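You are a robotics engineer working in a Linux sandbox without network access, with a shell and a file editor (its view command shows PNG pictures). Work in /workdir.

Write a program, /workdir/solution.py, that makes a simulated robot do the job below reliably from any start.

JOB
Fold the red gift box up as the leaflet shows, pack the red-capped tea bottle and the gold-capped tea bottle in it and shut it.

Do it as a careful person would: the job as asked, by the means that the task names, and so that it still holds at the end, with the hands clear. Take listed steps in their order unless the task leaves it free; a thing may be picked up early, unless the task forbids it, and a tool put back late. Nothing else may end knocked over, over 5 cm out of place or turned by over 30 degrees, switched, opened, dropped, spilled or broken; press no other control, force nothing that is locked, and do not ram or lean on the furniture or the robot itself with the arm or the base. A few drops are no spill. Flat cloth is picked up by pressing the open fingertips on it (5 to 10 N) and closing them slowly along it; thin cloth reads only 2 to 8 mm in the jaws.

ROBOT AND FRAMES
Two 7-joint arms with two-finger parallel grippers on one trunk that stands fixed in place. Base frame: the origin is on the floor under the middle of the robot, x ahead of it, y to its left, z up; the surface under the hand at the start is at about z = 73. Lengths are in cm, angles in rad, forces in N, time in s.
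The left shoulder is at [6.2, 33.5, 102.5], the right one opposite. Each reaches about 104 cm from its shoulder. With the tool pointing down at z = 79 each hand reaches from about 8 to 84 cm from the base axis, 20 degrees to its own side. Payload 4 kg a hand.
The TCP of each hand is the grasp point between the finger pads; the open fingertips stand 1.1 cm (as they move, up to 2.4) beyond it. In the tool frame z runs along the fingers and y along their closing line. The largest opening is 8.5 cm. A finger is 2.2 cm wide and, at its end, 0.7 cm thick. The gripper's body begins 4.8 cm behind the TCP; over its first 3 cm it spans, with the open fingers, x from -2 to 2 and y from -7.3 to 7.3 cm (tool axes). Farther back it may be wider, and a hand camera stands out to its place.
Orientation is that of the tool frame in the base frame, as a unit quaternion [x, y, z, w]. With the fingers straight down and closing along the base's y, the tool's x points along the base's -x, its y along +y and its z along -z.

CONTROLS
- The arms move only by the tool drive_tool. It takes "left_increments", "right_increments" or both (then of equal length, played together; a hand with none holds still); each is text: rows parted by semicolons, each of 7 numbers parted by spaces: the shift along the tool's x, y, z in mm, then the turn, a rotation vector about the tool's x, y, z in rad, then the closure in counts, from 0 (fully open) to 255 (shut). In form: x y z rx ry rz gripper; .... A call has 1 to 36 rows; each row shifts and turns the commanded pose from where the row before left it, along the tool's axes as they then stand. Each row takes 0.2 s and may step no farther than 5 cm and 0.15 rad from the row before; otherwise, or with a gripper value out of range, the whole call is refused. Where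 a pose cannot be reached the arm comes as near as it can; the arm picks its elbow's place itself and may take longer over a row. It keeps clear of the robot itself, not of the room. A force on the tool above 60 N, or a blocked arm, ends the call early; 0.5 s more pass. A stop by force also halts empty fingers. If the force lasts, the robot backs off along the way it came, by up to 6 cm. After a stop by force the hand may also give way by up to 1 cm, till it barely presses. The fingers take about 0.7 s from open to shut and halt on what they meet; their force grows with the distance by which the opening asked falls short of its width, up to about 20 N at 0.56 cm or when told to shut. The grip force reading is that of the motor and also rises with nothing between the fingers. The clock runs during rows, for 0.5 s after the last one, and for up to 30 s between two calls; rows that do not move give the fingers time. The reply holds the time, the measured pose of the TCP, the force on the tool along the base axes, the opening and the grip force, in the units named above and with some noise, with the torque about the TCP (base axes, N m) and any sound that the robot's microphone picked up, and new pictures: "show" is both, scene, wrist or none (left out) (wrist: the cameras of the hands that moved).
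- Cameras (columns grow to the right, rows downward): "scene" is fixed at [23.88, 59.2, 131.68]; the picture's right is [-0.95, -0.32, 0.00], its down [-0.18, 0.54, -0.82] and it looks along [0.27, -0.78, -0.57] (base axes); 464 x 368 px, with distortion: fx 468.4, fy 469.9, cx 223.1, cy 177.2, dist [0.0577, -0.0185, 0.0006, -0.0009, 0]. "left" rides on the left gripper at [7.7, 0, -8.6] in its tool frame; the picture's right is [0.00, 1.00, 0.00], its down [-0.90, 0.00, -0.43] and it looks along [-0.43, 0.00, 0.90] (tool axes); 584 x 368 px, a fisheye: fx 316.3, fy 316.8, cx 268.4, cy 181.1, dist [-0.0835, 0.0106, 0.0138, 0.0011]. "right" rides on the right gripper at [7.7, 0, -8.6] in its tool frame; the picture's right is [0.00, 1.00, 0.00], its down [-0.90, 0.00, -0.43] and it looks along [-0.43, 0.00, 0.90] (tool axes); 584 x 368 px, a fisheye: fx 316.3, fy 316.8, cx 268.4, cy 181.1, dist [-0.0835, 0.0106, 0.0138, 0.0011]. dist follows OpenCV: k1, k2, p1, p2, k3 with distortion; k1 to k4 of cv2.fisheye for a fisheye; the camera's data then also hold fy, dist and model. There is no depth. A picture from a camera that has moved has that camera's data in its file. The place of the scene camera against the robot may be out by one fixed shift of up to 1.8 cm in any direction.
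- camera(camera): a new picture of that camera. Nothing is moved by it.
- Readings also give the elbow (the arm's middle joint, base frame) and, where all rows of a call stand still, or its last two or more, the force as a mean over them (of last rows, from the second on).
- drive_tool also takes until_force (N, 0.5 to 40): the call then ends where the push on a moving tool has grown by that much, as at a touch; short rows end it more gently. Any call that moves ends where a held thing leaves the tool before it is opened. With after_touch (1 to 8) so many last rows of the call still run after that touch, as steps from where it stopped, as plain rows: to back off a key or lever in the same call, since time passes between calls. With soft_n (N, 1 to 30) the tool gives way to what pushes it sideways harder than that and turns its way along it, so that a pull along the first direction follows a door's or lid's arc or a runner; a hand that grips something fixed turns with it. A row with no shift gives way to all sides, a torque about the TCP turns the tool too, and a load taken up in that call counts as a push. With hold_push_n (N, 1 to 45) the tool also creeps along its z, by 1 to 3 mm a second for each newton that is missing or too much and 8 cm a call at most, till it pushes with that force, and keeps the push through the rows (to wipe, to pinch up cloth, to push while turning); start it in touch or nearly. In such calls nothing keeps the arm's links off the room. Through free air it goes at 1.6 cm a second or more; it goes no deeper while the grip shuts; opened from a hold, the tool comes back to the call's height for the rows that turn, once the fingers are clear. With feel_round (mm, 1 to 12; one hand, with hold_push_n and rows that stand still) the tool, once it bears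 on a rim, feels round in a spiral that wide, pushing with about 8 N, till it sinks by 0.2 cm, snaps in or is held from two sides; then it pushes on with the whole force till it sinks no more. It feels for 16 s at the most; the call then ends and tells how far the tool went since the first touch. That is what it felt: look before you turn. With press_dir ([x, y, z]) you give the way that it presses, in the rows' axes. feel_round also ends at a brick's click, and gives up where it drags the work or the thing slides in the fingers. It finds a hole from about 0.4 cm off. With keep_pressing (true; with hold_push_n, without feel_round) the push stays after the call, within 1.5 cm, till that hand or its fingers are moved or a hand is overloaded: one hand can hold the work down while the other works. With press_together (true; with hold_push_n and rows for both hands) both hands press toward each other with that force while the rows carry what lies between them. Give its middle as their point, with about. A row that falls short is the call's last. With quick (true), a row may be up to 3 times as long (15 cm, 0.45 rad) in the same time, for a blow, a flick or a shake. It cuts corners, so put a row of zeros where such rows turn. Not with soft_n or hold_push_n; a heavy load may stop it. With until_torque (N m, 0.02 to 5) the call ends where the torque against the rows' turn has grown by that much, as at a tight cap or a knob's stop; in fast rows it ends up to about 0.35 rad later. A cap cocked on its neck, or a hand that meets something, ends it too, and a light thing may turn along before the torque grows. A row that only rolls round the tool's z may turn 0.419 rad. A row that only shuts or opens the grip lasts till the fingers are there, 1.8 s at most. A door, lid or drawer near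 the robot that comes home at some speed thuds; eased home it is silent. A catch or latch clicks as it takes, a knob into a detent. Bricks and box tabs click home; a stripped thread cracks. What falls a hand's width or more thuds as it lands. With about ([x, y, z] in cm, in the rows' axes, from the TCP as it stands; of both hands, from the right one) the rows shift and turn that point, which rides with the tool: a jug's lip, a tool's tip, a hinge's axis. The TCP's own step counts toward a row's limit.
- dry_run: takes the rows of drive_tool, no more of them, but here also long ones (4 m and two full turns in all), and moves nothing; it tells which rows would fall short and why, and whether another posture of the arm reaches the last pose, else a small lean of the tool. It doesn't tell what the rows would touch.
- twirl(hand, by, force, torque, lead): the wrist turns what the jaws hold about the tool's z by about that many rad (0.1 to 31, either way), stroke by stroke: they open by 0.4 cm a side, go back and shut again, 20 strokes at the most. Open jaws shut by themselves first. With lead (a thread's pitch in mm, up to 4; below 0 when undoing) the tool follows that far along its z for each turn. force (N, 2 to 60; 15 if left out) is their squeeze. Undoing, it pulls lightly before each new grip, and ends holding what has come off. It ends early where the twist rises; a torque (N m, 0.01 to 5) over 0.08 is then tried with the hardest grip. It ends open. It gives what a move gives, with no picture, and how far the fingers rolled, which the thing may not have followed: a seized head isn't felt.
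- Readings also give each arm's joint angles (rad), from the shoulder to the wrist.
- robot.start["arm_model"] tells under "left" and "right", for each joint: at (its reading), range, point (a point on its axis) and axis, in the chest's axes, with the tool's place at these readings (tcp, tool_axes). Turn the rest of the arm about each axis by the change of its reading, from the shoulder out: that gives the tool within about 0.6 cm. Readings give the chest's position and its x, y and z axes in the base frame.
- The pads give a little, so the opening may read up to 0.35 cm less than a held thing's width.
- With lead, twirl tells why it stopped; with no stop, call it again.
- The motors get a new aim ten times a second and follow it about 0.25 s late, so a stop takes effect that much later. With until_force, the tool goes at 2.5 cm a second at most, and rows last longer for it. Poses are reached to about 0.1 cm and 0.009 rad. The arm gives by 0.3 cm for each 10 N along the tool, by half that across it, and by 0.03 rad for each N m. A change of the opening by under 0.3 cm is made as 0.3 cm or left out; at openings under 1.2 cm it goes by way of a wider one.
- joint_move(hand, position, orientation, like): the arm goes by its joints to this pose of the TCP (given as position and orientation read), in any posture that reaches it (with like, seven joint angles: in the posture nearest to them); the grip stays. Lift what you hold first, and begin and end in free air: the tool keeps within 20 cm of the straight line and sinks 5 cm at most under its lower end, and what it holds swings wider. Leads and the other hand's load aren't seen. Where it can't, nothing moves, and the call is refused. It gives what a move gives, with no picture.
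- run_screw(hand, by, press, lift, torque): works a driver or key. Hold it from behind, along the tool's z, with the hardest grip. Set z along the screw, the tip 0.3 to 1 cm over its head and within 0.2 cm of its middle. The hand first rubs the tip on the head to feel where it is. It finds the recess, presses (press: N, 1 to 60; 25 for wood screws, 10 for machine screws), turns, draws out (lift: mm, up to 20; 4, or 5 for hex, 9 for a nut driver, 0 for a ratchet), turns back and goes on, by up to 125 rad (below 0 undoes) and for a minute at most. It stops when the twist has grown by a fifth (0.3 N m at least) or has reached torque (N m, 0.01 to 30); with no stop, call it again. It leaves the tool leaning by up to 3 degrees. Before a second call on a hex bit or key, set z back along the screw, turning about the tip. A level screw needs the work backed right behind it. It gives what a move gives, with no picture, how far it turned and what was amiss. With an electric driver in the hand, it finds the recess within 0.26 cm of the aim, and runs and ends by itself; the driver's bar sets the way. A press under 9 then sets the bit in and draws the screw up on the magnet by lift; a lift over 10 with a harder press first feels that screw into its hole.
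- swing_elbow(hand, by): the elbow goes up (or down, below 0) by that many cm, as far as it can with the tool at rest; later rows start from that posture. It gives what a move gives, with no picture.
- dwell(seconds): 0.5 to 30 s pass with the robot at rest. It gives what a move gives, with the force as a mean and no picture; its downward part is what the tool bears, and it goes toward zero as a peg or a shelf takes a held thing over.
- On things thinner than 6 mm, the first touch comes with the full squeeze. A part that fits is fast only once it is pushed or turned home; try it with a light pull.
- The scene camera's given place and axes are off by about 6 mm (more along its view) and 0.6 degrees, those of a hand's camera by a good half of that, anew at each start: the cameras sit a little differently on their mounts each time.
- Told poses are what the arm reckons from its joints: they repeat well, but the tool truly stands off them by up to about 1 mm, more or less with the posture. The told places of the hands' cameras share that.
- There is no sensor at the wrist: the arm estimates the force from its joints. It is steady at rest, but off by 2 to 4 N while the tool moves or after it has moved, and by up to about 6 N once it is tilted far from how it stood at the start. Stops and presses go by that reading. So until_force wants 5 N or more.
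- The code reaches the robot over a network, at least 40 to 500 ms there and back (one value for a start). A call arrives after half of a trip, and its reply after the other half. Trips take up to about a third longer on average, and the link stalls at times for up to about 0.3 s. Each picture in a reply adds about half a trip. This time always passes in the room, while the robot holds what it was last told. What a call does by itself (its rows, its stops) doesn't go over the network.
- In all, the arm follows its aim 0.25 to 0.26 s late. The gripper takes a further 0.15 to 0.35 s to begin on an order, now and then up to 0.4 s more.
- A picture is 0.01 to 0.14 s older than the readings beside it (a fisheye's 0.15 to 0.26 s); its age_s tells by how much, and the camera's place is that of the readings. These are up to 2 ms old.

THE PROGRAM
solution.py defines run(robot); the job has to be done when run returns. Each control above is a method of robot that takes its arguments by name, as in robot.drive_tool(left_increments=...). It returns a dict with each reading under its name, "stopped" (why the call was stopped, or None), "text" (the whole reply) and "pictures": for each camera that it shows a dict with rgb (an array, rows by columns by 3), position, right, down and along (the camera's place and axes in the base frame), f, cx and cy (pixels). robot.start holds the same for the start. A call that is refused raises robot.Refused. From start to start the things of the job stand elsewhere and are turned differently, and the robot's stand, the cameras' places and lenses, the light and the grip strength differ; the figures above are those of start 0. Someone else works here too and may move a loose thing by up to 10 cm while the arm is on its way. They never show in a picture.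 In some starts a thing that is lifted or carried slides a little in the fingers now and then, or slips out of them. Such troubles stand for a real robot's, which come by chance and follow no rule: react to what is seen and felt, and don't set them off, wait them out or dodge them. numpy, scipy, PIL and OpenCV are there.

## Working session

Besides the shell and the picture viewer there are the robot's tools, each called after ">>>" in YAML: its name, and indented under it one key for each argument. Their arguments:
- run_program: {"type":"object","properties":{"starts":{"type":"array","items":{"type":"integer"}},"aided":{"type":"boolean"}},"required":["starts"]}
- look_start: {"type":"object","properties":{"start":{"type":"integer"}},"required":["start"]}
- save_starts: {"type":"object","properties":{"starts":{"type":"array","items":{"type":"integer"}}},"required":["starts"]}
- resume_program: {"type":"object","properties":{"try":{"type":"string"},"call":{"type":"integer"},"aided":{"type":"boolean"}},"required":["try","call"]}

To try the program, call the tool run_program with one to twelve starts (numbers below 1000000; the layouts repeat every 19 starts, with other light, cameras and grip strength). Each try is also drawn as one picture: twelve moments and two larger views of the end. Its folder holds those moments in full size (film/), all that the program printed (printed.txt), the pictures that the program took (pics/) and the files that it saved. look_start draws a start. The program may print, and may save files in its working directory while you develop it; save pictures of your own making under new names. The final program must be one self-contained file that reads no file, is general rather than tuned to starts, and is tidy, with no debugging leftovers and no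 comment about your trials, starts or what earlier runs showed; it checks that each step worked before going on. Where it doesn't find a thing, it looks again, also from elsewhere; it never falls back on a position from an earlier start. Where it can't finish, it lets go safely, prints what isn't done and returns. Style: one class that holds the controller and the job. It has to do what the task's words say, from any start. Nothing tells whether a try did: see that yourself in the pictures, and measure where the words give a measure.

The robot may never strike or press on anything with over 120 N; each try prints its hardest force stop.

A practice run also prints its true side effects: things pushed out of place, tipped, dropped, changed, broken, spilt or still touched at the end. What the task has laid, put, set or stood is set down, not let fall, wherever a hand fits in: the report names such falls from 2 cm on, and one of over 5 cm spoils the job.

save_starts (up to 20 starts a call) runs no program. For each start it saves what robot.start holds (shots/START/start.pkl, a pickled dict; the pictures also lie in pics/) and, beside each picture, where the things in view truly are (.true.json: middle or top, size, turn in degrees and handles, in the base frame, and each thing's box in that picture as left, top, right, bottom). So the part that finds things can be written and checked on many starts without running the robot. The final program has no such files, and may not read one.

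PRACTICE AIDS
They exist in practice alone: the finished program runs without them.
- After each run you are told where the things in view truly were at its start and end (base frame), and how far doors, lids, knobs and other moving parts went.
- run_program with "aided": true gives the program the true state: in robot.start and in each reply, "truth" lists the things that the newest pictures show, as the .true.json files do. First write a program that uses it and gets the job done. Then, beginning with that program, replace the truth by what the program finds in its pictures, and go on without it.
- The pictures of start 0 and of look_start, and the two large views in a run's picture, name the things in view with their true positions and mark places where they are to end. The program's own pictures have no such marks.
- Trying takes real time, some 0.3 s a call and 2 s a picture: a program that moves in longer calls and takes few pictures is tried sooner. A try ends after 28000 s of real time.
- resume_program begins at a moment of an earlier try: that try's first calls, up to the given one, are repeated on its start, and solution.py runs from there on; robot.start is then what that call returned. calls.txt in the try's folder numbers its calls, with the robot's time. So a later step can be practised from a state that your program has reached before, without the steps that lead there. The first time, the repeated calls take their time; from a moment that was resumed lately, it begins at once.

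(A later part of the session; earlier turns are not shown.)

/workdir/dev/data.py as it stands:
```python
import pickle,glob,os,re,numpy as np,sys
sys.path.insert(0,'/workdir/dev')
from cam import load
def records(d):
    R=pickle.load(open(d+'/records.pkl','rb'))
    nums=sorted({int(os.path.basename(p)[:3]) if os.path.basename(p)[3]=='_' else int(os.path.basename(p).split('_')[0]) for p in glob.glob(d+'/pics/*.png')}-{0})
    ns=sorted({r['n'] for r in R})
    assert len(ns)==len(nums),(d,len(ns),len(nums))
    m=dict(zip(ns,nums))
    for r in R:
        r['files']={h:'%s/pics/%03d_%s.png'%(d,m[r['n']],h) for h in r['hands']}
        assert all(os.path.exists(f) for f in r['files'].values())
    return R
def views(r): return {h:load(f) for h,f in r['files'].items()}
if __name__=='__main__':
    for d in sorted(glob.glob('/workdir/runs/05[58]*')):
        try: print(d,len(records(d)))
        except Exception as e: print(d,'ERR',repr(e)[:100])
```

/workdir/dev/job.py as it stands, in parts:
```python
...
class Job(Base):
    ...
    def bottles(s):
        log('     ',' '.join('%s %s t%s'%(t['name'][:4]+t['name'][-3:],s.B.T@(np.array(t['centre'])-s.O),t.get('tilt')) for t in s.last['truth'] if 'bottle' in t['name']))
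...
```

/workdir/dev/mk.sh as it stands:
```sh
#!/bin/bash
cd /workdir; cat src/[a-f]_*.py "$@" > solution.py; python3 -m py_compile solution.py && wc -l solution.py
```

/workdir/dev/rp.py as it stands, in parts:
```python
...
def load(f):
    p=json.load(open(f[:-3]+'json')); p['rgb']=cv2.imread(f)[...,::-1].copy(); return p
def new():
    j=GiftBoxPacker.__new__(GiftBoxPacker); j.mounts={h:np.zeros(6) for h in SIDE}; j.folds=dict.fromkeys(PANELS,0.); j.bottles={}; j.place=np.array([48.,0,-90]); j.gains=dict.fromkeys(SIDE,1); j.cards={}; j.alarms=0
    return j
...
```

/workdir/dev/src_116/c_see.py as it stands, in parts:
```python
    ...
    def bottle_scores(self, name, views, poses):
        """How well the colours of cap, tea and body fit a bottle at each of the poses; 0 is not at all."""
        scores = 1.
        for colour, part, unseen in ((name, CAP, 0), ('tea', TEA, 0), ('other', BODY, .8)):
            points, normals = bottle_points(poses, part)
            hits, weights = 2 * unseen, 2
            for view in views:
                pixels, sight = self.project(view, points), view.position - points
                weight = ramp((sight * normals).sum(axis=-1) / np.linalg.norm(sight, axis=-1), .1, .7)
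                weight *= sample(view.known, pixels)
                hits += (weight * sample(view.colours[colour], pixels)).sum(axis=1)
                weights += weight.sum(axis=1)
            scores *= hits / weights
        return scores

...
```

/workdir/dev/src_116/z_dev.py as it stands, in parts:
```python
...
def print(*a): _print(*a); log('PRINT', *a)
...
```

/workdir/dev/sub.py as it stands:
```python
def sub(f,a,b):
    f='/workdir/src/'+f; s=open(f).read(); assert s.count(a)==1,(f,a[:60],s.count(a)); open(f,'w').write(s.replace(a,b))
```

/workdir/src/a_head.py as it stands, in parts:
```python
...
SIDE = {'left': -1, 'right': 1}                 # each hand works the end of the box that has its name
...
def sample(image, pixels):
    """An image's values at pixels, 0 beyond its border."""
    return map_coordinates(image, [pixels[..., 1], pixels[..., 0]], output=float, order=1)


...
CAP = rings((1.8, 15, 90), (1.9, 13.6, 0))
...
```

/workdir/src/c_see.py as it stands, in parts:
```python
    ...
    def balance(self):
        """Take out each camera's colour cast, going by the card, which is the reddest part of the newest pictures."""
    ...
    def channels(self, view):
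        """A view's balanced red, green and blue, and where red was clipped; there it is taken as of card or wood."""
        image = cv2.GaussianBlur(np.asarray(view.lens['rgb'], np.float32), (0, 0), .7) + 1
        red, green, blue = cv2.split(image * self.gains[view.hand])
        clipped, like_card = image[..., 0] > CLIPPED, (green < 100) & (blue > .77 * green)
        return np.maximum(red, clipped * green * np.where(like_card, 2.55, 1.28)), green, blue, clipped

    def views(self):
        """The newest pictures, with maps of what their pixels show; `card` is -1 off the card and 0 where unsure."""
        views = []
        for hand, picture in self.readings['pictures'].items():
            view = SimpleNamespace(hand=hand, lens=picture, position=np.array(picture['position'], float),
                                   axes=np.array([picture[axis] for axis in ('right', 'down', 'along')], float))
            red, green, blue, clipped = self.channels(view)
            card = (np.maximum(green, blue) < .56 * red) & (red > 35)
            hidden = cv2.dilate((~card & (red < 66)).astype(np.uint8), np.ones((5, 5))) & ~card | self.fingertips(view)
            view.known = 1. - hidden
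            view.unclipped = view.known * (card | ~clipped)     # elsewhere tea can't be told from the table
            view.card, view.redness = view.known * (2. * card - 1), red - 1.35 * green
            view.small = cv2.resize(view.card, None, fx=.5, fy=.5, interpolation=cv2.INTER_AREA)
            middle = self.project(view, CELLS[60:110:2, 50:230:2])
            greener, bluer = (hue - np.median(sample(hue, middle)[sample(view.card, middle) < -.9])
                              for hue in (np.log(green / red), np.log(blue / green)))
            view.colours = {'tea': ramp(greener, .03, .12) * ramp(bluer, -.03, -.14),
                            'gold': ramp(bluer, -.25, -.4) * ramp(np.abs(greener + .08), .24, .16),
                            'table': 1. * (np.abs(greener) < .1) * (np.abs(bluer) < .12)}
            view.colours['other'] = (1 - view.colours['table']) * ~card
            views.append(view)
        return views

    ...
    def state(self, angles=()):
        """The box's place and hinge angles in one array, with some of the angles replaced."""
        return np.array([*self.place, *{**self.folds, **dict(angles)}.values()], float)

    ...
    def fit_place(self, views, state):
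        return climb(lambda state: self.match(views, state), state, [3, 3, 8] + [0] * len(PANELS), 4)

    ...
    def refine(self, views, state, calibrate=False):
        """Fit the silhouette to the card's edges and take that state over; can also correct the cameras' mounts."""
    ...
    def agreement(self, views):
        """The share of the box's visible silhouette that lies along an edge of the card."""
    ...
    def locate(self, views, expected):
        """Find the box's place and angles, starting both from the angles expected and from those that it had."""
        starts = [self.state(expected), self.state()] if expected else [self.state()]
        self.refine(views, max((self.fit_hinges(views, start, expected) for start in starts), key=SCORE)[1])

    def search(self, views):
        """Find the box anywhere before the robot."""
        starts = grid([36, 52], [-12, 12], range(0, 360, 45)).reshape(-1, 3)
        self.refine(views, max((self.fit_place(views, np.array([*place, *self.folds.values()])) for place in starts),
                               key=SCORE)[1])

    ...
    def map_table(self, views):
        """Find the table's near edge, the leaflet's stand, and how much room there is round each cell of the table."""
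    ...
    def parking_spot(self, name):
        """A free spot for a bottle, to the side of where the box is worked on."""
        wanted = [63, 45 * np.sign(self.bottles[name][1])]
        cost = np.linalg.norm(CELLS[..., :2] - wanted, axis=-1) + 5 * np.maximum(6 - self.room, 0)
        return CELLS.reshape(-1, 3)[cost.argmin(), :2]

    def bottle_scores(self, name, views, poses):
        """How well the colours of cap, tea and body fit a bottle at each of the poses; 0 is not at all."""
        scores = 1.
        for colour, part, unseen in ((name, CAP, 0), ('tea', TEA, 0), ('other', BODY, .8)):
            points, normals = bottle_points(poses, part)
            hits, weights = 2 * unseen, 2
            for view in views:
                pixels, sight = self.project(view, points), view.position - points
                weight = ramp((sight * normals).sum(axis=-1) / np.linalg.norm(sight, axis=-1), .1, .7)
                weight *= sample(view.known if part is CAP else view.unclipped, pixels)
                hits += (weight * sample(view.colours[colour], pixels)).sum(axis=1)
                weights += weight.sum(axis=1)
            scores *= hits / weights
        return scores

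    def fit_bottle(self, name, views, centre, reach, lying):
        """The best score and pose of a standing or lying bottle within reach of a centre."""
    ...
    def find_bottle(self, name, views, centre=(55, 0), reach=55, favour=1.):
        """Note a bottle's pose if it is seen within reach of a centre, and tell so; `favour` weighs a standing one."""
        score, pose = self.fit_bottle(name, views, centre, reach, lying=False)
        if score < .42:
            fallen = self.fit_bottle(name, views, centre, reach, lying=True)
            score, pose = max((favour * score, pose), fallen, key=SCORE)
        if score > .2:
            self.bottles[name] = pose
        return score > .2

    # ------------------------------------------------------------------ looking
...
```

View /tmp/a.png

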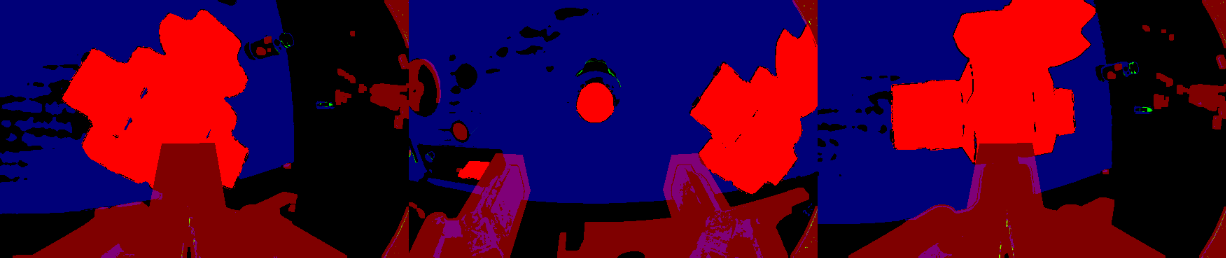

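```bash
cd /workdir/dev && cat > expo2.py <<'E'
from rp import *
import data
def expose(im,k):
    x=im/255.; l=np.where(x<.04045,x/12.92,((x+.055)/1.055)**2.4)*k
    return np.uint8(np.clip(np.where(l<.0031308,12.92*l,1.055*l**(1/2.4)-.055),0,1)*255+.5)
def work(a):
    d,hand,k=a; R=data.records(d); j=new(); j.dazzled=set()
    def V(r):
        j.readings={**r['readings'],'pictures':{h:load(f) for h,f in r['files'].items()}}
        if hand in j.readings['pictures'] and k!=1: p=j.readings['pictures'][hand]; p['rgb']=expose(p['rgb'],k)
        if r is R[0]: j.balance()
        return j.views()
    P=[V(R[0])]; j.search(P[0]); P+=[V(r) for r in R[1:4]]; views=sum(P,[]); j.refine(views,j.fit_place(views,j.state())[1],calibrate=True)
    T=R[0]['true']; b=T['red gift box']; out='%s %s%.2g %s box %.2f ag %.2f'%(d[-8:].split('t')[-1],hand[0],k,'D' if j.dazzled else '-',np.linalg.norm(j.place[:2]-b['centre'][:2]),min(map(j.agreement,P)))
    for n in ('gold','red'):
        s,p=j.fit_bottle(n,views,(55,0),55,False); j.bottles[n]=p; out+=' %s %.2f/%.1f'%(n[0],s,np.linalg.norm(p[:2]-T[n+'-capped tea bottle']['centre'][:2]))
    j.map_table(views); out+=' tbl %.0f %.0f'%(j.near,j.far)
    hov=[];pk=[];ang=[];pe=[];ag=[];pair=P[1]
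    for i,r in enumerate(R[4:],4):
        j.place,j.folds,j.bottles=r['place'],r['folds'],dict(r['bottles']); T=r['true']
        if r['kind']=='look':
            v=V(r); j.locate(v,r['expected']); ag.append(j.agreement(v))
            if len(v)==2: pair=v
            if i+1<len(R):
                nx=R[i+1]; pe.append(np.linalg.norm((j.place-nx['place'])[:2])); ang+=[(abs(j.folds[n]-nx['folds'][n]),n) for n in r['expected'] if len(r['expected'])<4]
                if r['folds']['tuck']>60 and not r['expected']:
                    n='gold' if r['bottles']['red'][2]>45 else 'red'; t=T[n+'-capped tea bottle']
                    f=[j.fit_bottle(n,v,j.place,20,l) for l in (False,True)]; l=int(t['tilt']>45)
                    pk.append('%.2f%s/%.1f'%(f[l][0],'(%.2f)'%f[1-l][0] if f[1-l][0]>.7*f[l][0] else '',np.linalg.norm(f[l][1][:2]-t['centre'][:2])))
        elif len(r['hands'])==1 and r['readings'][r['hands'][0]+'_opening']>8 and r['readings'][r['hands'][0]+'_position'][2]<101:
            h=r['hands'][0]; n='red' if h=='left' else 'gold'; v=V(r)
            if h in j.dazzled: v+=[w for w in pair if w.hand!=h]
            s,p=j.fit_bottle(n,v,j.bottles[n],13,False); hov.append('%s%.2f/%.1f'%(n[0],s,np.linalg.norm(p[:2]-T[n+'-capped tea bottle']['centre'][:2])))
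    return out+' | looks ag %.2f pe %.2f ang %.0f %s\n     hov %s pack %s'%(min(ag),max(pe),*max(ang),' '.join(hov),' '.join(pk))
if __name__=='__main__':
    from multiprocessing import Pool
    jobs=[('/workdir/runs/090_start'+n,c[0]=='l' and 'left' or 'right',float(c[1:])) for n in sys.argv[1].split(',') for c in sys.argv[2].split(',')]
    for o in Pool(2).imap(work,jobs): print(o,flush=True)
E
time timeout 570 python3 expo2.py 10,3 l1,l4,r4,l2.5,r2.5,r.25
```

```text
10 l1 - box 0.14 ag 0.68 g 0.49/0.1 r 0.57/0.2 tbl 35 85 | looks ag 0.69 pe 0.04 ang 4 bottom
     hov g0.45/0.2 r0.44/0.2 r0.44/0.1 r0.38/0.2 g0.44/0.2 g0.43/0.2 pack 0.40/0.3 0.48/0.1 0.56/0.4 0.33/0.2 0.48/0.1 0.38/0.4
10 l4 D box 0.12 ag 0.68 g 0.49/0.1 r 0.40/0.3 tbl 35 85 | looks ag 0.69 pe 0.08 ang 4 bottom
     hov g0.44/0.2 r0.36/0.1 r0.32/0.4 r0.26/0.2 g0.44/0.2 g0.42/0.2 pack 0.26/0.2 0.42/0.1 0.40/2.3 0.27/0.5 0.35/0.2 0.28/0.1
10 r4 D box 0.19 ag 0.68 g 0.37/0.1 r 0.52/0.3 tbl 35 85 | looks ag 0.69 pe 0.09 ang 4 bottom
     hov g0.02/0.6 r0.42/0.2 r0.42/0.3 r0.37/0.2 g0.04/0.4 g0.25/0.3 pack 0.27/0.3 0.37/0.2 0.53/0.4 0.22/0.3 0.36/0.2 0.33/0.5
10 l2.5 D box 0.15 ag 0.69 g 0.48/0.1 r 0.47/0.4 tbl 35 85 | looks ag 0.68 pe 0.05 ang 4 bottom
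     hov g0.45/0.2 r0.40/0.1 r0.33/0.2 r0.32/0.2 g0.43/0.2 g0.43/0.2 pack 0.27/0.2 0.47/0.1 0.35/0.5 0.30/0.3 0.43/0.1 0.30/0.5
10 r2.5 D box 0.14 ag 0.68 g 0.45/0.1 r 0.54/0.2 tbl 35 85 | looks ag 0.69 pe 0.06 ang 4 bottom
     hov g0.11/0.3 r0.44/0.2 r0.41/0.1 r0.38/0.2 g0.12/0.2 g0.26/0.2 pack 0.29/0.4 0.46/0.1 0.53/0.3 0.26/0.3 0.46/0.2 0.37/0.5
10 r0.25 - box 0.14 ag 0.68 g 0.50/0.1 r 0.57/0.2 tbl 35 85 | looks ag 0.69 pe 0.04 ang 4 bottom
     hov g0.46/0.2 r0.44/0.2 r0.44/0.1 r0.38/0.2 g0.46/0.2 g0.47/0.2 pack 0.40/0.3 0.49/0.1 0.55/0.2 0.35/0.2 0.50/0.1 0.38/0.4
3 l1 - box 0.02 ag 0.68 g 0.36/0.3 r 0.51/0.4 tbl 30 80 | looks ag 0.69 pe 0.06 ang 4 bottom
     hov g0.38/0.3 r0.45/0.1 r0.44/0.2 r0.40/0.2 g0.31/0.3 g0.38/0.3 pack 0.29/0.1 0.40/0.1 0.45/0.2 0.30/0.3 0.45/0.1 0.36/0.3
3 l4 D box 0.06 ag 0.66 g 0.41/0.1 r 0.52/0.4 tbl 30 80 | looks ag 0.69 pe 0.09 ang 7 left inner wall
     hov g0.37/0.3 r0.34/0.3 r0.34/0.2 r0.17/0.2 g0.31/0.3 g0.36/0.3 pack 0.18/0.3 0.34/0.4 0.38/0.1 0.20/0.2 0.36/0.6 0.32/0.3
3 r4 D box 0.02 ag 0.67 g 0.28/0.4 r 0.22/1.4 tbl 30 80 | looks ag 0.70 pe 0.05 ang 2 tuck
     hov g0.02/0.7 r0.45/0.1 r0.45/0.2 r0.40/0.2 g0.02/1.6 g0.22/0.4 pack 0.23/0.3 0.32/0.2 0.41/0.1 0.19/0.4 0.32/0.1 0.32/0.4
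3 l2.5 D box 0.03 ag 0.68 g 0.39/0.1 r 0.52/0.3 tbl 30 80 | looks ag 0.70 pe 0.06 ang 4 bottom
     hov g0.38/0.3 r0.39/0.2 r0.36/0.2 r0.18/0.2 g0.31/0.3 g0.38/0.3 pack 0.19/0.2 0.38/0.1 0.30/0.2 0.23/0.1 0.36/0.2 0.29/0.3
3 r2.5 D box 0.03 ag 0.67 g 0.31/0.4 r 0.58/0.8 tbl 30 80 | looks ag 0.69 pe 0.05 ang 4 bottom
     hov g0.07/0.5 r0.45/0.1 r0.47/0.2 r0.39/0.2 g0.07/0.5 g0.26/0.3 pack 0.26/0.3 0.35/0.2 0.43/2.3 0.20/0.4 0.33/0.2 0.38/0.3
3 r0.25 - box 0.02 ag 0.67 g 0.36/0.3 r 0.53/0.3 tbl 30 80 | looks ag 0.69 pe 0.07 ang 4 bottom
     hov g0.40/0.3 r0.45/0.1 r0.44/0.2 r0.40/0.2 g0.34/0.3 g0.40/0.3 pack 0.28/0.2 0.40/0.1 0.45/0.1 0.30/0.2 0.47/0.1 0.37/0.3
real	1m44.605s
user	3m16.727s
sys	0m1.212s
```

```bash
cd /workdir/dev && rm -rf /tmp/srcA && cp -r ../src /tmp/srcA && python3 - <<'E'
from sub import sub
sub('c_see.py',"""            view.unclipped = view.known * (card | ~clipped)     # elsewhere tea can't be told from the table
""","")
sub('c_see.py',"sample(view.known if part is CAP else view.unclipped, pixels)","sample(view.known, pixels) * (view.hand not in self.dazzled)")
sub('c_see.py',"red, green, blue, clipped = self.channels(view)","red, green, blue = self.channels(view)")
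sub('c_see.py',", green, blue, clipped\n",", green, blue\n")
E
time timeout 570 python3 expo2.py 10,3,4,5,6,7,12,14,21,104,813,873 l4,r4 | sed 's/| looks.*//' | paste - - | sed 's/box.*ag ....//; s/tbl.*hov/hov/'
```

```text
10 l4 D  g 0.54/0.1 r 0.51/0.9 hov g0.44/0.2 r0.39/0.9 r0.36/1.3 r0.31/0.3 g0.44/0.2 g0.42/0.2 pack 0.30/0.3 0.42/0.6 0.38/2.2 0.45/0.2 0.31/0.1 0.38/0.6
10 r4 D  g 0.37/0.6 r 0.53/0.2 hov g0.03/2.2 r0.42/0.2 r0.42/0.3 r0.37/0.2 g0.02/0.8 g0.32/0.3 pack 0.48/0.3 0.48/0.3 0.52/0.4 0.32/0.3 0.51/0.2 0.28/1.0
3 l4 D  g 0.59/0.2 r 0.53/0.5 hov g0.37/0.3 r0.40/0.7 r0.38/1.0 r0.21/0.6 g0.31/0.3 g0.36/0.3 pack 0.22/0.6 0.42/0.6 0.29/0.3 0.42/0.1 0.33/0.1 0.40/0.4
3 r4 D  g 0.27/0.4 r 0.00/97.1 hov g0.01/0.7 r0.45/0.1 r0.45/0.2 r0.40/0.2 g0.03/0.6 g0.28/0.7 pack 0.47/0.2 0.41/0.2 0.40/0.1 0.28/0.7 0.44/0.2 0.28/0.4
4 l4 D  g 0.49/0.3 r 0.46/0.6 hov g0.41/0.2 r0.37/0.7 r0.40/0.8 r0.30/0.1 g0.43/0.3 g0.40/0.3 pack 0.30/0.2 0.45/0.8 0.35/2.1 0.48/0.1 0.31(0.27)/0.2 0.35/1.4
4 r4 D  g 0.32/0.9 r 0.59/0.2 hov g0.02/3.8 r0.48/0.0 r0.48/0.3 r0.42/0.2 g0.01/1.0 g0.35/0.7 pack 0.48/0.1 0.46/0.1 0.49/0.3 0.35/0.8 0.53/0.1 0.32/0.1
5 l4 D  g 0.63/0.2 r 0.43/0.3 hov g0.47/0.1 r0.38/0.3 r0.38/0.8 r0.30/0.0 g0.41/0.2 g0.42/0.2 pack 0.30/0.1 0.42/0.8 0.47/1.9 0.48/0.1 0.31/0.2 0.42/0.7
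5 r4 D  g 0.29/1.0 r 0.41/0.1 hov g0.00/12.0 r0.36/0.3 r0.41/0.1 r0.35/0.1 g0.02/2.2 g0.35/0.4 pack 0.46/0.1 0.47/0.3 0.52/0.4 0.35/0.5 0.51/0.3 0.33/0.5
6 l4 D  g 0.55/0.1 r 0.46/0.5 hov g0.40/0.2 r0.33/0.7 r0.38/1.0 r0.30/0.4 g0.41/0.2 g0.38/0.2 pack 0.30/0.3 0.37/0.6 0.38/1.9 0.42/0.1 0.27/0.0 0.27/2.1
6 r4 D  g 0.28/0.6 r 0.46/0.2 hov g0.03/0.1 r0.38/0.2 r0.43/0.1 r0.35/0.1 g0.01/0.8 g0.32/0.5 pack 0.46/0.2 0.45/0.3 0.44/0.2 0.32/0.4 0.53/0.2 0.31/0.4
7 l4 D  g 0.00/2.3 r 0.57/0.3 hov g0.38/0.4 r0.45/0.4 r0.42/1.0 r0.30/0.2 g0.42/0.3 g0.46/0.2 pack 0.31/0.3 0.49/0.8 0.45/2.1 0.50/0.1 0.40/0.1 0.39/0.7
7 r4 D  g 0.28/0.6 r 0.64/0.1 hov g0.01/1.1 r0.46/0.2 r0.43/0.1 r0.40/0.1 g0.03/0.6 g0.36/0.3 pack 0.48/0.2 0.48/0.1 0.51/0.3 0.36/0.3 0.53/0.1 0.33/0.2
12 l4 D  g 0.65/0.1 r 0.60/0.3 hov g0.43/0.2 r0.45/0.4 r0.48/0.8 r0.30/0.1 g0.33/0.4 g0.42/0.3 pack 0.29/0.2 0.49/0.8 0.46/1.9 0.54/0.2 0.42/0.4 0.39/0.4
12 r4 D  g 0.32/0.1 r 0.60/0.2 hov g0.02/0.6 r0.45/0.2 r0.46/0.2 r0.39/0.3 g0.02/1.0 g0.28/0.7 pack 0.47/0.1 0.43/0.1 0.47/0.6 0.28/0.7 0.50/0.1 0.30/0.2
14 l4 D  g 0.43/0.3 r 0.61/0.6 hov g0.40/0.1 r0.47/0.6 r0.43/0.8 r0.26/0.6 g0.42/0.1 g0.40/0.0 pack 0.25/0.6 0.39/0.7 0.33/1.8 0.45/0.1 0.29/0.4 0.41/0.6
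14 r4 D  g 0.29/0.6 r 0.52/0.3 hov g0.01/1.1 r0.43/0.1 r0.44/0.1 r0.35/0.1 g0.04/0.8 g0.34/0.3 pack 0.46/0.1 0.47/0.0 0.40/0.6 0.34/0.3 0.50/0.1 0.29/0.4
21 l4 D  g 0.42/0.3 r 0.63/0.6 hov g0.39/0.3 r0.50/0.5 r0.42/0.9 r0.35/0.2 g0.32/0.4 g0.41/0.3 pack 0.34/0.3 0.39/0.9 0.42(0.30)/2.0 0.47/0.1 0.35(0.27)/0.1 0.33/0.6
21 r4 D  g 0.28/0.6 r 0.49/0.3 hov g0.01/0.4 r0.42/0.1 r0.38/0.3 r0.36/0.2 g0.02/0.7 g0.31/0.6 pack 0.47/0.2 0.45/0.2 0.42/0.8 0.31/0.6 0.49/0.1 0.28/0.1
104 l4 D  g 0.09/0.8 r 0.41/0.6 hov g0.34/0.1 r0.34/0.7 r0.40/1.3 r0.31/0.3 g0.33/0.3 g0.37/0.2 pack 0.30/0.3 0.45/0.7 0.34/2.1 0.45/0.2 0.33/0.4 0.27/4.8
104 r4 D  g 0.32/0.9 r 0.67/0.3 hov g0.00/1.7 r0.43/0.1 r0.46/0.2 r0.38/0.2 g0.05/1.1 g0.30/0.6 pack 0.46/0.1 0.44/0.2 0.41/0.3 0.30/0.5 0.49/0.2 0.24/0.2
813 l4 D  g 0.52/0.2 r 0.51/0.7 hov g0.40/0.3 r0.41/0.7 r0.41/1.0 r0.31/0.2 g0.41/0.4 g0.45/0.3 pack 0.31/0.2 0.46/0.6 0.37/2.0 0.52/0.1 0.30/0.5 0.33/0.1
813 r4 D  g 0.36/1.2 r 0.64/0.2 hov g0.04/0.8 r0.46/0.1 r0.41/0.1 r0.42/0.1 g0.05/0.8 g0.35/0.4 pack 0.47/0.3 0.47/0.2 0.50/0.4 0.35/0.4 0.54/0.1 0.33/0.5
873 l4 D  g 0.60/0.2 r 0.50/0.9 hov g0.45/0.3 r0.45/0.9 r0.43/1.1 r0.32/0.4 g0.43/0.1 g0.44/0.3 pack 0.32/0.4 0.50/0.8 0.42/1.9 0.52/0.0 0.36/0.3 0.41/0.8
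873 r4 D  g 0.37/1.0 r 0.24/0.2 hov g0.02/1.5 r0.44/0.2 r0.45/0.1 r0.40/0.1 g0.02/1.0 g0.34/0.5 pack 0.45/0.1 0.44/0.1 0.46/0.1 0.34/0.5 0.51/0.1 0.33/0.5
real	3m38.289s
user	6m40.484s
sys	0m2.949s
```

```bash
cd /workdir/dev && sed -i 's/pair=P\[1\]/pair=R[1]/; s/if len(v)==2: pair=v/if len(v)==2: pair=r/; s/for w in pair if/for w in V(pair) if/' expo2.py && rm -rf /tmp/srcC && cp -r ../src /tmp/srcC && python3 - <<'E'
from sub import sub
sub('c_see.py',"(view.hand not in self.dazzled)","(part is CAP or view.hand not in self.dazzled)")
E
f() { timeout 280 python3 expo2.py 10,3,4,6,21,104 l4,r4 | sed 's/| looks.*//' | paste - - | sed 's/box.*ag ....//; s/tbl.*hov/hov/'; }; echo B; f; echo A; SRC=/tmp/srcA f
```

```text
B
10 l4 D  g 0.42/0.1 r 0.50/0.3 hov g0.44/0.2 r0.42/0.1 r0.36/0.2 r0.31/0.2 g0.44/0.2 g0.42/0.2 pack 0.30/0.2 0.41/0.1 0.43/0.7 0.38/0.0 0.38/0.2 0.32/0.1
10 r4 D  g 0.38/0.1 r 0.49/0.2 hov g0.28/0.4 r0.42/0.2 r0.42/0.3 r0.37/0.2 g0.26/0.3 g0.27/0.3 pack 0.42/0.4 0.49/0.2 0.54/0.3 0.23/0.3 0.45/0.2 0.36/0.5
3 l4 D  g 0.41/0.2 r 0.53/0.5 hov g0.37/0.3 r0.40/0.3 r0.39/0.2 r0.19/0.3 g0.31/0.3 g0.36/0.3 pack 0.21/0.7 0.39/0.6 0.39/0.3 0.31/0.1 0.37/0.6 0.32/0.3
3 r4 D  g 0.27/0.4 r 0.15/0.6 hov g0.16/0.5 r0.45/0.1 r0.45/0.2 r0.40/0.2 g0.20/0.2 g0.22/0.4 pack 0.40/0.2 0.42/0.2 0.42/0.1 0.18/0.4 0.39/0.2 0.32/0.4
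4 l4 D  g 0.42/0.3 r 0.47/0.3 hov g0.41/0.2 r0.39/0.2 r0.36/0.4 r0.30/0.3 g0.43/0.3 g0.40/0.3 pack 0.30/0.1 0.41/0.8 0.50/0.7 0.42/0.3 0.37/0.3 0.29/0.2
4 r4 D  g 0.30/0.5 r 0.52/0.2 hov g0.29/0.4 r0.48/0.0 r0.48/0.3 r0.42/0.2 g0.19/0.1 g0.33/0.3 pack 0.44/0.2 0.49/0.1 0.50/2.3 0.25/0.6 0.50/0.2 0.35/0.1
6 l4 D  g 0.44/0.1 r 0.42/0.4 hov g0.40/0.2 r0.36/0.5 r0.37/0.2 r0.32/0.2 g0.41/0.2 g0.38/0.2 pack 0.30/0.1 0.34(0.25)/0.6 0.36/2.1 0.35/0.2 0.31/0.2 0.22/2.1
6 r4 D  g 0.29/0.3 r 0.42/0.2 hov g0.25/0.3 r0.38/0.2 r0.43/0.1 r0.35/0.1 g0.19/0.3 g0.28/0.4 pack 0.43/0.2 0.43/0.2 0.45/0.2 0.21/0.6 0.48/0.2 0.33/0.3
21 l4 D  g 0.34/0.3 r 0.63/0.6 hov g0.39/0.3 r0.41/0.4 r0.41/0.3 r0.32/0.2 g0.32/0.4 g0.41/0.3 pack 0.34/0.3 0.35/0.9 0.49/0.7 0.34/0.1 0.38/0.6 0.29/0.2
21 r4 D  g 0.23/0.4 r 0.42/0.1 hov g0.21/0.4 r0.42/0.1 r0.38/0.3 r0.36/0.2 g0.22/0.3 g0.27/0.3 pack 0.41/0.2 0.44/0.1 0.43/0.6 0.23/0.2 0.46/0.1 0.31/0.1
104 l4 D  g 0.22/0.6 r 0.43/0.2 hov g0.34/0.1 r0.36/0.1 r0.38/0.4 r0.27/0.2 g0.33/0.3 g0.37/0.2 pack 0.29/0.2 0.42(0.30)/0.7 0.38/0.5 0.41/0.4 0.35/0.4 0.23/4.5
104 r4 D  g 0.32/0.9 r 0.59/0.4 hov g0.16/0.8 r0.43/0.1 r0.46/0.2 r0.38/0.2 g0.17/0.4 g0.25/0.3 pack 0.41/0.1 0.45/0.1 0.43/0.3 0.22/0.2 0.46/0.2 0.28/0.1
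A
10 l4 D  g 0.49/0.1 r 0.40/0.3 hov g0.44/0.2 r0.36/0.1 r0.32/0.4 r0.26/0.2 g0.44/0.2 g0.42/0.2 pack 0.26/0.2 0.42/0.1 0.40/2.3 0.27/0.5 0.35/0.2 0.28/0.1
10 r4 D  g 0.37/0.1 r 0.52/0.3 hov g0.29/0.4 r0.42/0.2 r0.42/0.3 r0.37/0.2 g0.27/0.4 g0.25/0.3 pack 0.27/0.3 0.37/0.2 0.53/0.4 0.22/0.3 0.36/0.2 0.33/0.5
3 l4 D  g 0.41/0.1 r 0.52/0.4 hov g0.37/0.3 r0.34/0.3 r0.34/0.2 r0.17/0.2 g0.31/0.3 g0.36/0.3 pack 0.18/0.3 0.34/0.4 0.38/0.1 0.20/0.2 0.36/0.6 0.32/0.3
3 r4 D  g 0.28/0.4 r 0.22/1.4 hov g0.16/0.5 r0.45/0.1 r0.45/0.2 r0.40/0.2 g0.20/0.2 g0.22/0.4 pack 0.23/0.3 0.32/0.2 0.41/0.1 0.19/0.4 0.32/0.1 0.32/0.4
4 l4 D  g 0.43/0.3 r 0.41/0.4 hov g0.41/0.2 r0.34/0.3 r0.30/0.4 r0.25/0.3 g0.43/0.3 g0.40/0.3 pack 0.26/0.1 0.35/0.5 0.40/0.4 0.33/0.2 0.35/0.1 0.25/0.2
4 r4 D  g 0.29/0.4 r 0.52/0.2 hov g0.30/0.4 r0.48/0.0 r0.48/0.3 r0.42/0.2 g0.19/0.1 g0.32/0.3 pack 0.27/0.2 0.38/0.2 0.46/0.3 0.24/0.2 0.42/0.2 0.34/0.0
6 l4 D  g 0.51/0.2 r 0.40/0.4 hov g0.48/0.2 r0.33/0.5 r0.35/0.1 r0.28/0.2 g0.50/0.3 g0.38/0.2 pack 0.27/0.1 0.30/0.5 0.35/2.0 0.25/0.2 0.29/0.2 0.28/0.2
6 r4 D  g 0.29/0.3 r 0.42/0.2 hov g0.25/0.4 r0.38/0.2 r0.43/0.1 r0.35/0.1 g0.19/0.5 g0.28/0.4 pack 0.25/0.2 0.33/0.1 0.44/0.1 0.20/0.4 0.40/0.2 0.33/0.2
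21 l4 D  g 0.28/0.4 r 0.62/0.6 hov g0.39/0.3 r0.34/0.3 r0.35/0.3 r0.28/0.2 g0.37/0.4 g0.41/0.3 pack 0.31/0.3 0.30/0.4 0.43/0.7 0.24/0.1 0.29/0.4 0.29/0.2
21 r4 D  g 0.22/0.4 r 0.43/0.1 hov g0.21/0.4 r0.42/0.1 r0.38/0.3 r0.36/0.2 g0.22/0.3 g0.27/0.3 pack 0.22/0.2 0.33/0.1 0.43/0.4 0.22/0.2 0.37/0.2 0.31/0.1
104 l4 D  g 0.19/0.6 r 0.42/0.2 hov g0.37/0.2 r0.30/0.1 r0.33/0.4 r0.23/0.2 g0.39/0.3 g0.37/0.2 pack 0.26/0.2 0.39/0.2 0.34/0.4 0.24/0.5 0.31/0.4 0.20/3.8
104 r4 D  g 0.30/0.9 r 0.55/0.3 hov g0.16/0.8 r0.43/0.1 r0.46/0.2 r0.38/0.2 g0.17/0.4 g0.24/0.2 pack 0.25/0.1 0.34/0.2 0.40/0.2 0.22/0.2 0.37/0.2 0.33/0.2
```

```bash
cd /workdir/dev && python3 - <<'E'
from sub import sub
sub('c_see.py',"""                weight *= sample(view.known, pixels) * (part is CAP or view.hand not in self.dazzled)
""","""                weight *= sample(view.known, pixels)
                if view.hand in self.dazzled:                   # it can't tell tea from the table, and caps but poorly
                    weight *= .25 * (part is CAP)
""")
s=open('expo2.py').read()
s=s.replace("""                    pk.append(""","""                    if n=='red': fp.append(max(j.fit_bottle('gold',V(r),j.place,20,l)[0] for l in (False,True)))
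                    pk.append(""").replace("hov=[];","hov=[];fp=[0];").replace("pack %s'%","pack %s fp %.2f'%").replace("' '.join(pk))","' '.join(pk),max(fp))")
open('expo2.py','w').write(s)
E
timeout 570 python3 expo2.py 10,3,4,5,6,7,12,14,21,104,813,873 l4,r4 | sed 's/| looks.*//' | paste - - | sed 's/box.*ag ....//; s/tbl.*hov/hov/; s/0\././g'
```

```text
10 l4 D  g .49/.1 r .47/.3 hov g.44/.2 r.37/.2 r.34/1.2 r.30/.3 g.44/.2 g.42/.2 pack .30/.3 .41/.4 .39/2.3 .42/.2 .34/.1 .35/.1 fp .01
10 r4 D  g .35/.4 r .51/.2 hov g.26/.5 r.42/.2 r.42/.3 r.37/.2 g.25/.3 g.30/.3 pack .45/.3 .49/.3 .52/.3 .28/.3 .49/.2 .28/1.0 fp .02
3 l4 D  g .48/.2 r .53/.5 hov g.37/.3 r.38/.4 r.36/.7 r.20/.4 g.31/.3 g.36/.3 pack .21/.5 .41/.6 .34/.3 .37/.1 .32/.3 .35/.3 fp .01
3 r4 D  g .27/.4 r .12/.6 hov g.19/.4 r.45/.1 r.45/.2 r.40/.2 g.24/.3 g.25/.8 pack .44/.2 .42/.2 .40/.1 .25/.7 .42/.2 .29/.4 fp .01
4 l4 D  g .47/.3 r .45/.6 hov g.41/.2 r.36/.7 r.37/.8 r.29/.2 g.43/.3 g.40/.3 pack .30/.1 .43/.8 .34/2.1 .45/.1 .34/.2 .31/1.1 fp .02
4 r4 D  g .31/.5 r .57/.2 hov g.27/.4 r.48/.0 r.48/.3 r.42/.2 g.21/.4 g.34/.6 pack .46/.2 .47/.1 .47/.3 .31/.7 .52/.1 .33/.1 fp .01
5 l4 D  g .59/.2 r .38/.2 hov g.47/.1 r.36/.4 r.36/.8 r.29/.1 g.41/.2 g.42/.2 pack .29/.1 .39/.8 .46/.6 .47/.1 .34/.2 .38/.3 fp .02
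5 r4 D  g .29/.5 r .40/.1 hov g.23/.1 r.36/.3 r.41/.1 r.35/.1 g.26/.5 g.35/.4 pack .44/.0 .47/.3 .53/.4 .32/.5 .50/.3 .34/.4 fp .01
6 l4 D  g .51/.1 r .44/.4 hov g.40/.2 r.33/.5 r.36/.9 r.31/.2 g.41/.2 g.38/.2 pack .29/.2 .36/.6 .37/2.1 .39/.1 .29/.2 .25/2.1 fp .00
6 r4 D  g .28/.3 r .44/.2 hov g.22/.2 r.38/.2 r.43/.1 r.35/.1 g.21/.3 g.30/.5 pack .45/.2 .44/.2 .44/.2 .27/.5 .52/.2 .31/.3 fp .01
7 l4 D  g .10/1.2 r .55/.2 hov g.38/.4 r.44/.4 r.39/.9 r.30/.2 g.42/.3 g.46/.2 pack .30/.3 .47/.8 .44/2.1 .49/.1 .40/.1 .35/.7 fp .02
7 r4 D  g .28/.6 r .59/.1 hov g.20/.9 r.46/.2 r.43/.1 r.40/.1 g.31/.3 g.36/.3 pack .45/.2 .47/.1 .43(.30)/2.3 .34/.3 .51/.1 .34/.2 fp .01
12 l4 D  g .59/.1 r .55/.3 hov g.43/.2 r.45/.4 r.44/.7 r.29/.2 g.33/.4 g.42/.3 pack .29/.1 .48/.8 .46/2.0 .51/.2 .44/.3 .35/.3 fp .01
12 r4 D  g .33/.3 r .57/.2 hov g.26/.4 r.45/.2 r.46/.2 r.39/.3 g.27/.3 g.23/.4 pack .46/.2 .43/.2 .48/.6 .25/.6 .50/.1 .32/.2 fp .02
14 l4 D  g .41/.3 r .56/.5 hov g.40/.1 r.44/.6 r.39/.8 r.24/.6 g.42/.1 g.40/.0 pack .25/.6 .37/.7 .31/1.9 .42/.0 .29/.2 .35/.5 fp .00
14 r4 D  g .25/.6 r .50/.3 hov g.24/.0 r.43/.1 r.44/.1 r.35/.1 g.23/.4 g.33/.3 pack .44/.1 .48/.0 .40/.6 .30/.3 .49/.1 .30/.4 fp .01
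21 l4 D  g .39/.3 r .63/.6 hov g.39/.3 r.47/.5 r.39/.8 r.34/.2 g.32/.4 g.41/.3 pack .34/.3 .37/.9 .43/.7 .42/.1 .34/.6 .31/.3 fp .03
21 r4 D  g .23/.3 r .44/.2 hov g.19/.1 r.42/.1 r.38/.3 r.36/.2 g.24/.2 g.28/.4 pack .44/.2 .45/.1 .42/.6 .27/.7 .48/.0 .29/.1 fp .01
104 l4 D  g .19/.6 r .40/.3 hov g.34/.1 r.32/.5 r.36/1.2 r.29/.3 g.33/.3 g.37/.2 pack .29/.2 .44/.7 .33/.5 .43/.4 .33/.4 .23/4.8 fp .01
104 r4 D  g .32/.9 r .63/.3 hov g.21/1.0 r.43/.1 r.46/.2 r.38/.2 g.20/.6 g.27/.6 pack .44/.1 .44/.2 .42/.3 .27/.5 .48/.2 .25/.2 fp .02
813 l4 D  g .48/.2 r .49/.7 hov g.40/.3 r.40/.4 r.38/.8 r.32/.1 g.41/.4 g.45/.3 pack .31/.2 .45/.6 .36/2.1 .50/.1 .33/.5 .32/.1 fp .01
813 r4 D  g .31/.7 r .59/.2 hov g.26/.4 r.46/.1 r.41/.1 r.42/.1 g.28/.6 g.32/.4 pack .45/.3 .47/.2 .51/.4 .31/.4 .52/.2 .33/.5 fp .03
873 l4 D  g .57/.2 r .48/.7 hov g.45/.3 r.42/.7 r.40/1.0 r.31/.3 g.43/.1 g.44/.3 pack .32/.4 .49/.7 .43/.8 .48/.0 .36/.3 .36/.8 fp .01
873 r4 D  g .37/.3 r .44/.1 hov g.27/.3 r.44/.2 r.45/.1 r.40/.1 g.28/.3 g.31/.4 pack .44/.1 .45/.1 .47/.1 .30/.5 .49/.1 .33/.5 fp .00
```

```bash
cd /workdir/dev && python3 - <<'E'
from sub import sub
sub('c_see.py',"""                if view.hand in self.dazzled:                   # it can't tell tea from the table, and caps but poorly
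                    weight *= .25 * (part is CAP)
""","""                if view.hand in self.dazzled:                   # it shows the caps, but can't tell tea from the table
                    weight *= .7 * (part is CAP)
""")
sub('c_see.py',"""        if score > .2:
            self.bottles[name] = pose
        return score > .2
""","""        found = score > (.1 if self.dazzled else .2)
        if found:
            self.bottles[name] = pose
        return found
""")
E
cd .. && dev/mk.sh && cd dev && f() { timeout 280 python3 expo2.py 10,3,4,5,6,7,12,14,21,104,813,873 $1 | paste - - | sed 's/0\././g'; }; f l1 > /tmp/new.txt; SRC=/workdir/dev/src_116 f l1 > /tmp/old.txt; diff /tmp/old.txt /tmp/new.txt | cut -c1-260
```

```text
1358 solution.py
4,5c4,5
< 5 l1 - box .04 ag .68 g .46/.3 r .48/.1 tbl 30 80 | looks ag .67 pe .03 ang 2 bottom	     hov g.47/.1 r.38/.3 r.42/.1 r.36/.1 g.45/.2 g.43/.2 pack .38/.0 .42/.1 .55/.3 .44/.2 .49/.3 .40/.2 fp .01
< 6 l1 - box .04 ag .68 g .45/.0 r .48/.3 tbl 25 75 | looks ag .68 pe .05 ang 4 bottom	     hov g.43/.2 r.39/.2 r.42/.1 r.35/.1 g.43/.2 g.38/.2 pack .39/.1 .41/.1 .43/2.0 .38/.1 .50/.1 .35/.3 fp .00
---
> 5 l1 - box .04 ag .68 g .46/.3 r .48/.1 tbl 30 80 | looks ag .67 pe .03 ang 2 bottom	     hov g.47/.1 r.38/.3 r.42/.1 r.36/.1 g.45/.2 g.43/.2 pack .38/.0 .42/.1 .55/.2 .43/.2 .49/.3 .40/.2 fp .01
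> 6 l1 - box .04 ag .68 g .43/.0 r .48/.3 tbl 25 75 | looks ag .68 pe .05 ang 4 bottom	     hov g.41/.2 r.39/.2 r.42/.1 r.35/.1 g.42/.2 g.38/.2 pack .39/.1 .41/.1 .41/2.1 .36/.1 .49/.1 .34/.3 fp .00
9,10c9,10
< 21 l1 - box .06 ag .70 g .42/.2 r .63/.4 tbl 30 80 | looks ag .69 pe .12 ang 4 bottom	     hov g.39/.3 r.42/.1 r.43/.3 r.34/.2 g.33/.3 g.37/.2 pack .44/.2 .42/.1 .48/.3 .38/.2 .52/.1 .37/.1 fp .02
< 104 l1 - box .08 ag .69 g .29/.9 r .53/.2 tbl 30 80 | looks ag .69 pe .18 ang 4 bottom	     hov g.35/.1 r.44/.1 r.46/.2 r.38/.2 g.37/.3 g.37/.2 pack .37/.2 .44/.4 .44/.2 .38/.3 .49/.2 .38/.2 fp .01
---
> 21 l1 - box .06 ag .70 g .40/.2 r .63/.4 tbl 30 80 | looks ag .69 pe .12 ang 4 bottom	     hov g.39/.3 r.42/.1 r.43/.3 r.34/.2 g.32/.3 g.37/.2 pack .44/.2 .42/.1 .48/.2 .38/.2 .52/.1 .37/.1 fp .02
> 104 l1 - box .08 ag .69 g .29/.9 r .53/.2 tbl 30 80 | looks ag .69 pe .18 ang 4 bottom	     hov g.35/.1 r.44/.1 r.46/.2 r.38/.2 g.34/.3 g.37/.2 pack .37/.2 .44/.4 .44/.2 .38/.3 .49/.2 .35/.1 fp .01
12c12
< 873 l1 - box .09 ag .69 g .52/.2 r .52/.1 tbl 30 80 | looks ag .68 pe .08 ang 4 bottom	     hov g.45/.3 r.45/.2 r.47/.1 r.37/.0 g.43/.1 g.42/.2 pack .39/.2 .47/.5 .52/.1 .40/.1 .52/.2 .35/.2 fp .00
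---
> 873 l1 - box .09 ag .69 g .52/.2 r .52/.1 tbl 30 80 | looks ag .68 pe .08 ang 4 bottom	     hov g.45/.3 r.45/.2 r.47/.1 r.37/.0 g.43/.1 g.42/.2 pack .39/.2 .47/.5 .52/.2 .40/.1 .52/.2 .35/.2 fp .00
```

```bash
cd /workdir/dev && timeout 570 python3 expo2.py 10,5,104 l1.6,r1.6,l2,r2,l6.5,r6.5 | paste - - | sed 's/0\././g; s/  */ /g'
```

```text
10 l1.6 - box .14 ag .68 g .48/.1 r .56/.2 tbl 35 85 | looks ag .69 pe .04 ang 4 bottom	 hov g.45/.2 r.43/.1 r.44/.1 r.38/.2 g.44/.2 g.43/.2 pack .41/.3 .48/.1 .52/.3 .32/.2 .48/.1 .38/.4 fp .00
10 r1.6 - box .14 ag .68 g .49/.1 r .56/.2 tbl 35 85 | looks ag .69 pe .04 ang 4 bottom	 hov g.44/.2 r.44/.2 r.43/.1 r.38/.2 g.43/.2 g.42/.2 pack .39/.4 .47/.1 .54/.4 .32/.1 .48/.1 .36/.4 fp .01
10 l2 - box .14 ag .68 g .35/.1 r .45/.2 tbl 35 85 | looks ag .69 pe .04 ang 4 bottom	 hov g.45/.2 r.41/.1 r.37/.1 r.38/.2 g.44/.2 g.43/.2 pack .32/.4 .47/.1 .37/.2 .33/.1 .48/.1 .27/.5 fp .00
10 r2 - box .15 ag .68 g .43/.1 r .54/.2 tbl 35 85 | looks ag .68 pe .04 ang 4 bottom	 hov g.43/.2 r.43/.2 r.43/.1 r.38/.2 g.43/.2 g.42/.2 pack .31/.3 .48/.1 .43/.7 .22/.3 .48/.1 .35/.5 fp .01
10 l6.5 D box .12 ag .68 g .43/.1 r .45/.5 tbl 35 85 | looks ag .68 pe .07 ang 2 right inner wall	 hov g.44/.2 r.37/.2 r.32/1.0 r.28/.3 g.44/.2 g.43/.2 pack .29/.3 .39/.5 .39/2.3 .36/.2 .35/.5 .31/.1 fp .01
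10 r6.5 D box .15 ag .67 g .37/.4 r .52/.2 tbl 34 85 | looks ag .62 pe .18 ang 4 bottom	 hov g.25/.4 r.44/.2 r.45/.1 r.36/.1 g.22/.4 g.23/.9 pack .45/.4 .48/.2 .53/.4 .23/.4 .46/.3 .37/.5 fp .06
5 l1.6 - box .04 ag .69 g .45/.4 r .35/.1 tbl 30 80 | looks ag .67 pe .03 ang 4 bottom	 hov g.47/.1 r.29/.3 r.36/.1 r.33/.1 g.45/.2 g.43/.2 pack .21/.2 .31/.1 .38/.5 .37/.2 .42/.3 .26/.2 fp .02
5 r1.6 - box .04 ag .68 g .46/.3 r .48/.1 tbl 30 80 | looks ag .68 pe .04 ang 4 bottom	 hov g.47/.1 r.38/.3 r.42/.1 r.36/.1 g.45/.2 g.43/.2 pack .38/.1 .42/.1 .55/.2 .36/.2 .48/.2 .36/.3 fp .01
5 l2 D box .05 ag .69 g .53/.3 r .39/.2 tbl 30 80 | looks ag .66 pe .04 ang 4 bottom	 hov g.46/.1 r.34/.3 r.33/.6 r.30/.1 g.45/.2 g.43/.2 pack .30/.1 .38/.7 .52/.6 .54/.2 .39/.2 .36/.2 fp .01
5 r2 D box .03 ag .69 g .34/.3 r .41/.1 tbl 30 80 | looks ag .70 pe .03 ang 4 bottom	 hov g.26/.2 r.38/.3 r.42/.1 r.36/.1 g.33/.4 g.35/.3 pack .47/.2 .47/.2 .54/.4 .32/.3 .51/.3 .37/.3 fp .01
5 l6.5 D box .03 ag .68 g .53/.3 r .33/.3 tbl 20 80 | looks ag .66 pe .14 ang 4 right inner wall	 hov g.47/.1 r.35/.2 r.34/.8 r.27/.1 g.44/.2 g.43/.2 pack .29/.1 .38/.7 .53/.5 .45/.2 .32/.3 .33/.2 fp .02
5 r6.5 D box .04 ag .66 g .29/.7 r .41/.1 tbl 30 80 | looks ag .53 pe .30 ang 5 left wing	 hov g.24/.2 r.38/.3 r.42/.1 r.36/.1 g.26/.5 g.33/.3 pack .43/.1 .47/.3 .54/.3 .26/.5 .46/.3 .37/.5 fp .01
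104 l1.6 - box .08 ag .69 g .27/.8 r .50/.3 tbl 30 80 | looks ag .69 pe .18 ang 4 bottom	 hov g.35/.1 r.43/.1 r.46/.2 r.37/.2 g.34/.3 g.37/.2 pack .37/.2 .43/.4 .43/.2 .38/.3 .47/.2 .20/.7 fp .01
104 r1.6 - box .08 ag .68 g .29/.9 r .49/.2 tbl 30 80 | looks ag .69 pe .18 ang 4 bottom	 hov g.29/.2 r.44/.1 r.46/.2 r.38/.2 g.25/.3 g.36/.2 pack .34/.2 .44/.4 .44/.5 .36/.3 .46/.2 .31/.2 fp .01
104 l2 - box .08 ag .68 g .26/.8 r .38/.3 tbl 30 80 | looks ag .69 pe .14 ang 4 bottom	 hov g.34/.1 r.40/.1 r.39/.3 r.30/.2 g.34/.3 g.37/.2 pack .34/.1 .40/.2 .38/.5 .38/.3 .25/.3 .09/4.3 fp .00
104 r2 - box .09 ag .68 g .29/.9 r .41/.3 tbl 30 80 | looks ag .69 pe .17 ang 4 bottom	 hov g.14/.3 r.44/.1 r.46/.2 r.38/.2 g.12/.2 g.37/.2 pack .23/.2 .40/.2 .43/.3 .26/.4 .41/.2 .27/.3 fp .01
104 l6.5 D box .14 ag .68 g .20/.6 r .40/.3 tbl 30 80 | looks ag .68 pe .28 ang 4 bottom	 hov g.34/.2 r.31/.3 r.36/.5 r.27/.3 g.32/.3 g.37/.2 pack .29/.3 .42(.30)/.9 .37/.6 .39/.4 .35/.5 .32/1.5 fp .01
104 r6.5 D box .06 ag .68 g .31/1.0 r .58/.3 tbl 30 80 | looks ag .59 pe .23 ang 4 left inner wall	 hov g.17/.8 r.42/.1 r.46/.2 r.39/.2 g.17/.4 g.23/.3 pack .40/.2 .43/.1 .42/.2 .21/.6 .46/.1 .28/.1 fp .01
```

```bash
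cd /workdir/dev && cat > /tmp/t.py <<'E'
import sys; sys.path.insert(0,'/workdir/dev')
from expo2 import *
def red(im):
    j=new(); j.dazzled=set(); j.readings={'pictures':{'left':{'rgb':im}}}; j.balance(); return 176/j.gains['left'][0]
seen={}
for d in sorted(glob.glob('/workdir/runs/09*')+glob.glob('/workdir/runs/1*')):
    for h in SIDE:
        f=d+'/pics/009_%s.png'%h
        if os.path.exists(f): seen[d.split('start')[1],h[0]]=round(float(red(load(f)['rgb'])))
print(len(seen),np.percentile(list(seen.values()),[0,5,50,90,95]),sorted(seen.items(),key=lambda kv:-kv[1])[:8])
for n in (10,5,104):
    R=data.records('/workdir/runs/090_start%d'%n)
    print(n,[(h[0],k,round(float(red(expose(load(R[0]['files'][h])['rgb'],k))))) for k in (1,1.6,2) for h in SIDE])
def tbl(a):
    n,hand,k=a; R=data.records('/workdir/runs/090_start%d'%n); j=new(); j.dazzled=set(); views=[]
    for r in R[:4]:
        j.readings={**r['readings'],'pictures':{h:load(f) for h,f in r['files'].items()}}; p=j.readings['pictures'][hand]; p['rgb']=expose(p['rgb'],k)
        if r is R[0]: j.balance()
        views+=j.views()
    j.mounts,j.bottles=R[4]['mounts'],R[4]['bottles']; out=[]
    for vs in ([views]+[[v for v in views if v.hand!=hand]]*(k>1)):
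        j.map_table(vs); out.append('%.0f %.0f '%(j.near,j.far)+' '.join('%.0f,%.0f'%tuple(j.parking_spot(b)) for b in j.bottles))
    return ' / '.join(out)
for n in (10,3,5,6,7,104,873): print(n,*[tbl((n,h,k)) for h,k in (('left',1),('left',5),('right',5))],sep='  |  ')
E
python3 /tmp/t.py
```

```text
134 [131.   151.65 178.   208.5  215.  ] [(('1067', 'l'), 365), (('1066', 'l'), 233), (('1005', 'r'), 228), (('21', 'l'), 220), (('1018', 'r'), 220), (('6', 'r'), 217), (('21', 'r'), 215), (('1060', 'l'), 215)]
10 [('l', 1, 182), ('r', 1, 176), ('l', 1.6, 224), ('r', 1.6, 217), ('l', 2, 247), ('r', 2, 240)]
5 [('l', 1, 192), ('r', 1, 197), ('l', 1.6, 236), ('r', 1.6, 242), ('l', 2, 265), ('r', 2, 260)]
104 [('l', 1, 178), ('r', 1, 171), ('l', 1.6, 219), ('r', 1.6, 211), ('l', 2, 241), ('r', 2, 233)]
10  |  35 85   |  35 85  / 35 85   |  35 85  / 35 84 
3  |  30 80   |  30 80  / 30 80   |  30 80  / 30 80 
5  |  30 80   |  30 80  / 30 80   |  30 80  / 30 80 
6  |  25 76   |  25 76  / 25 74   |  24 100  / 24 75 
7  |  30 80   |  30 80  / 30 80   |  30 80  / 30 80 
104  |  30 80   |  30 80  / 30 80   |  30 80  / 30 80 
873  |  30 80   |  30 80  / 30 80   |  30 80  / 30 80 
```

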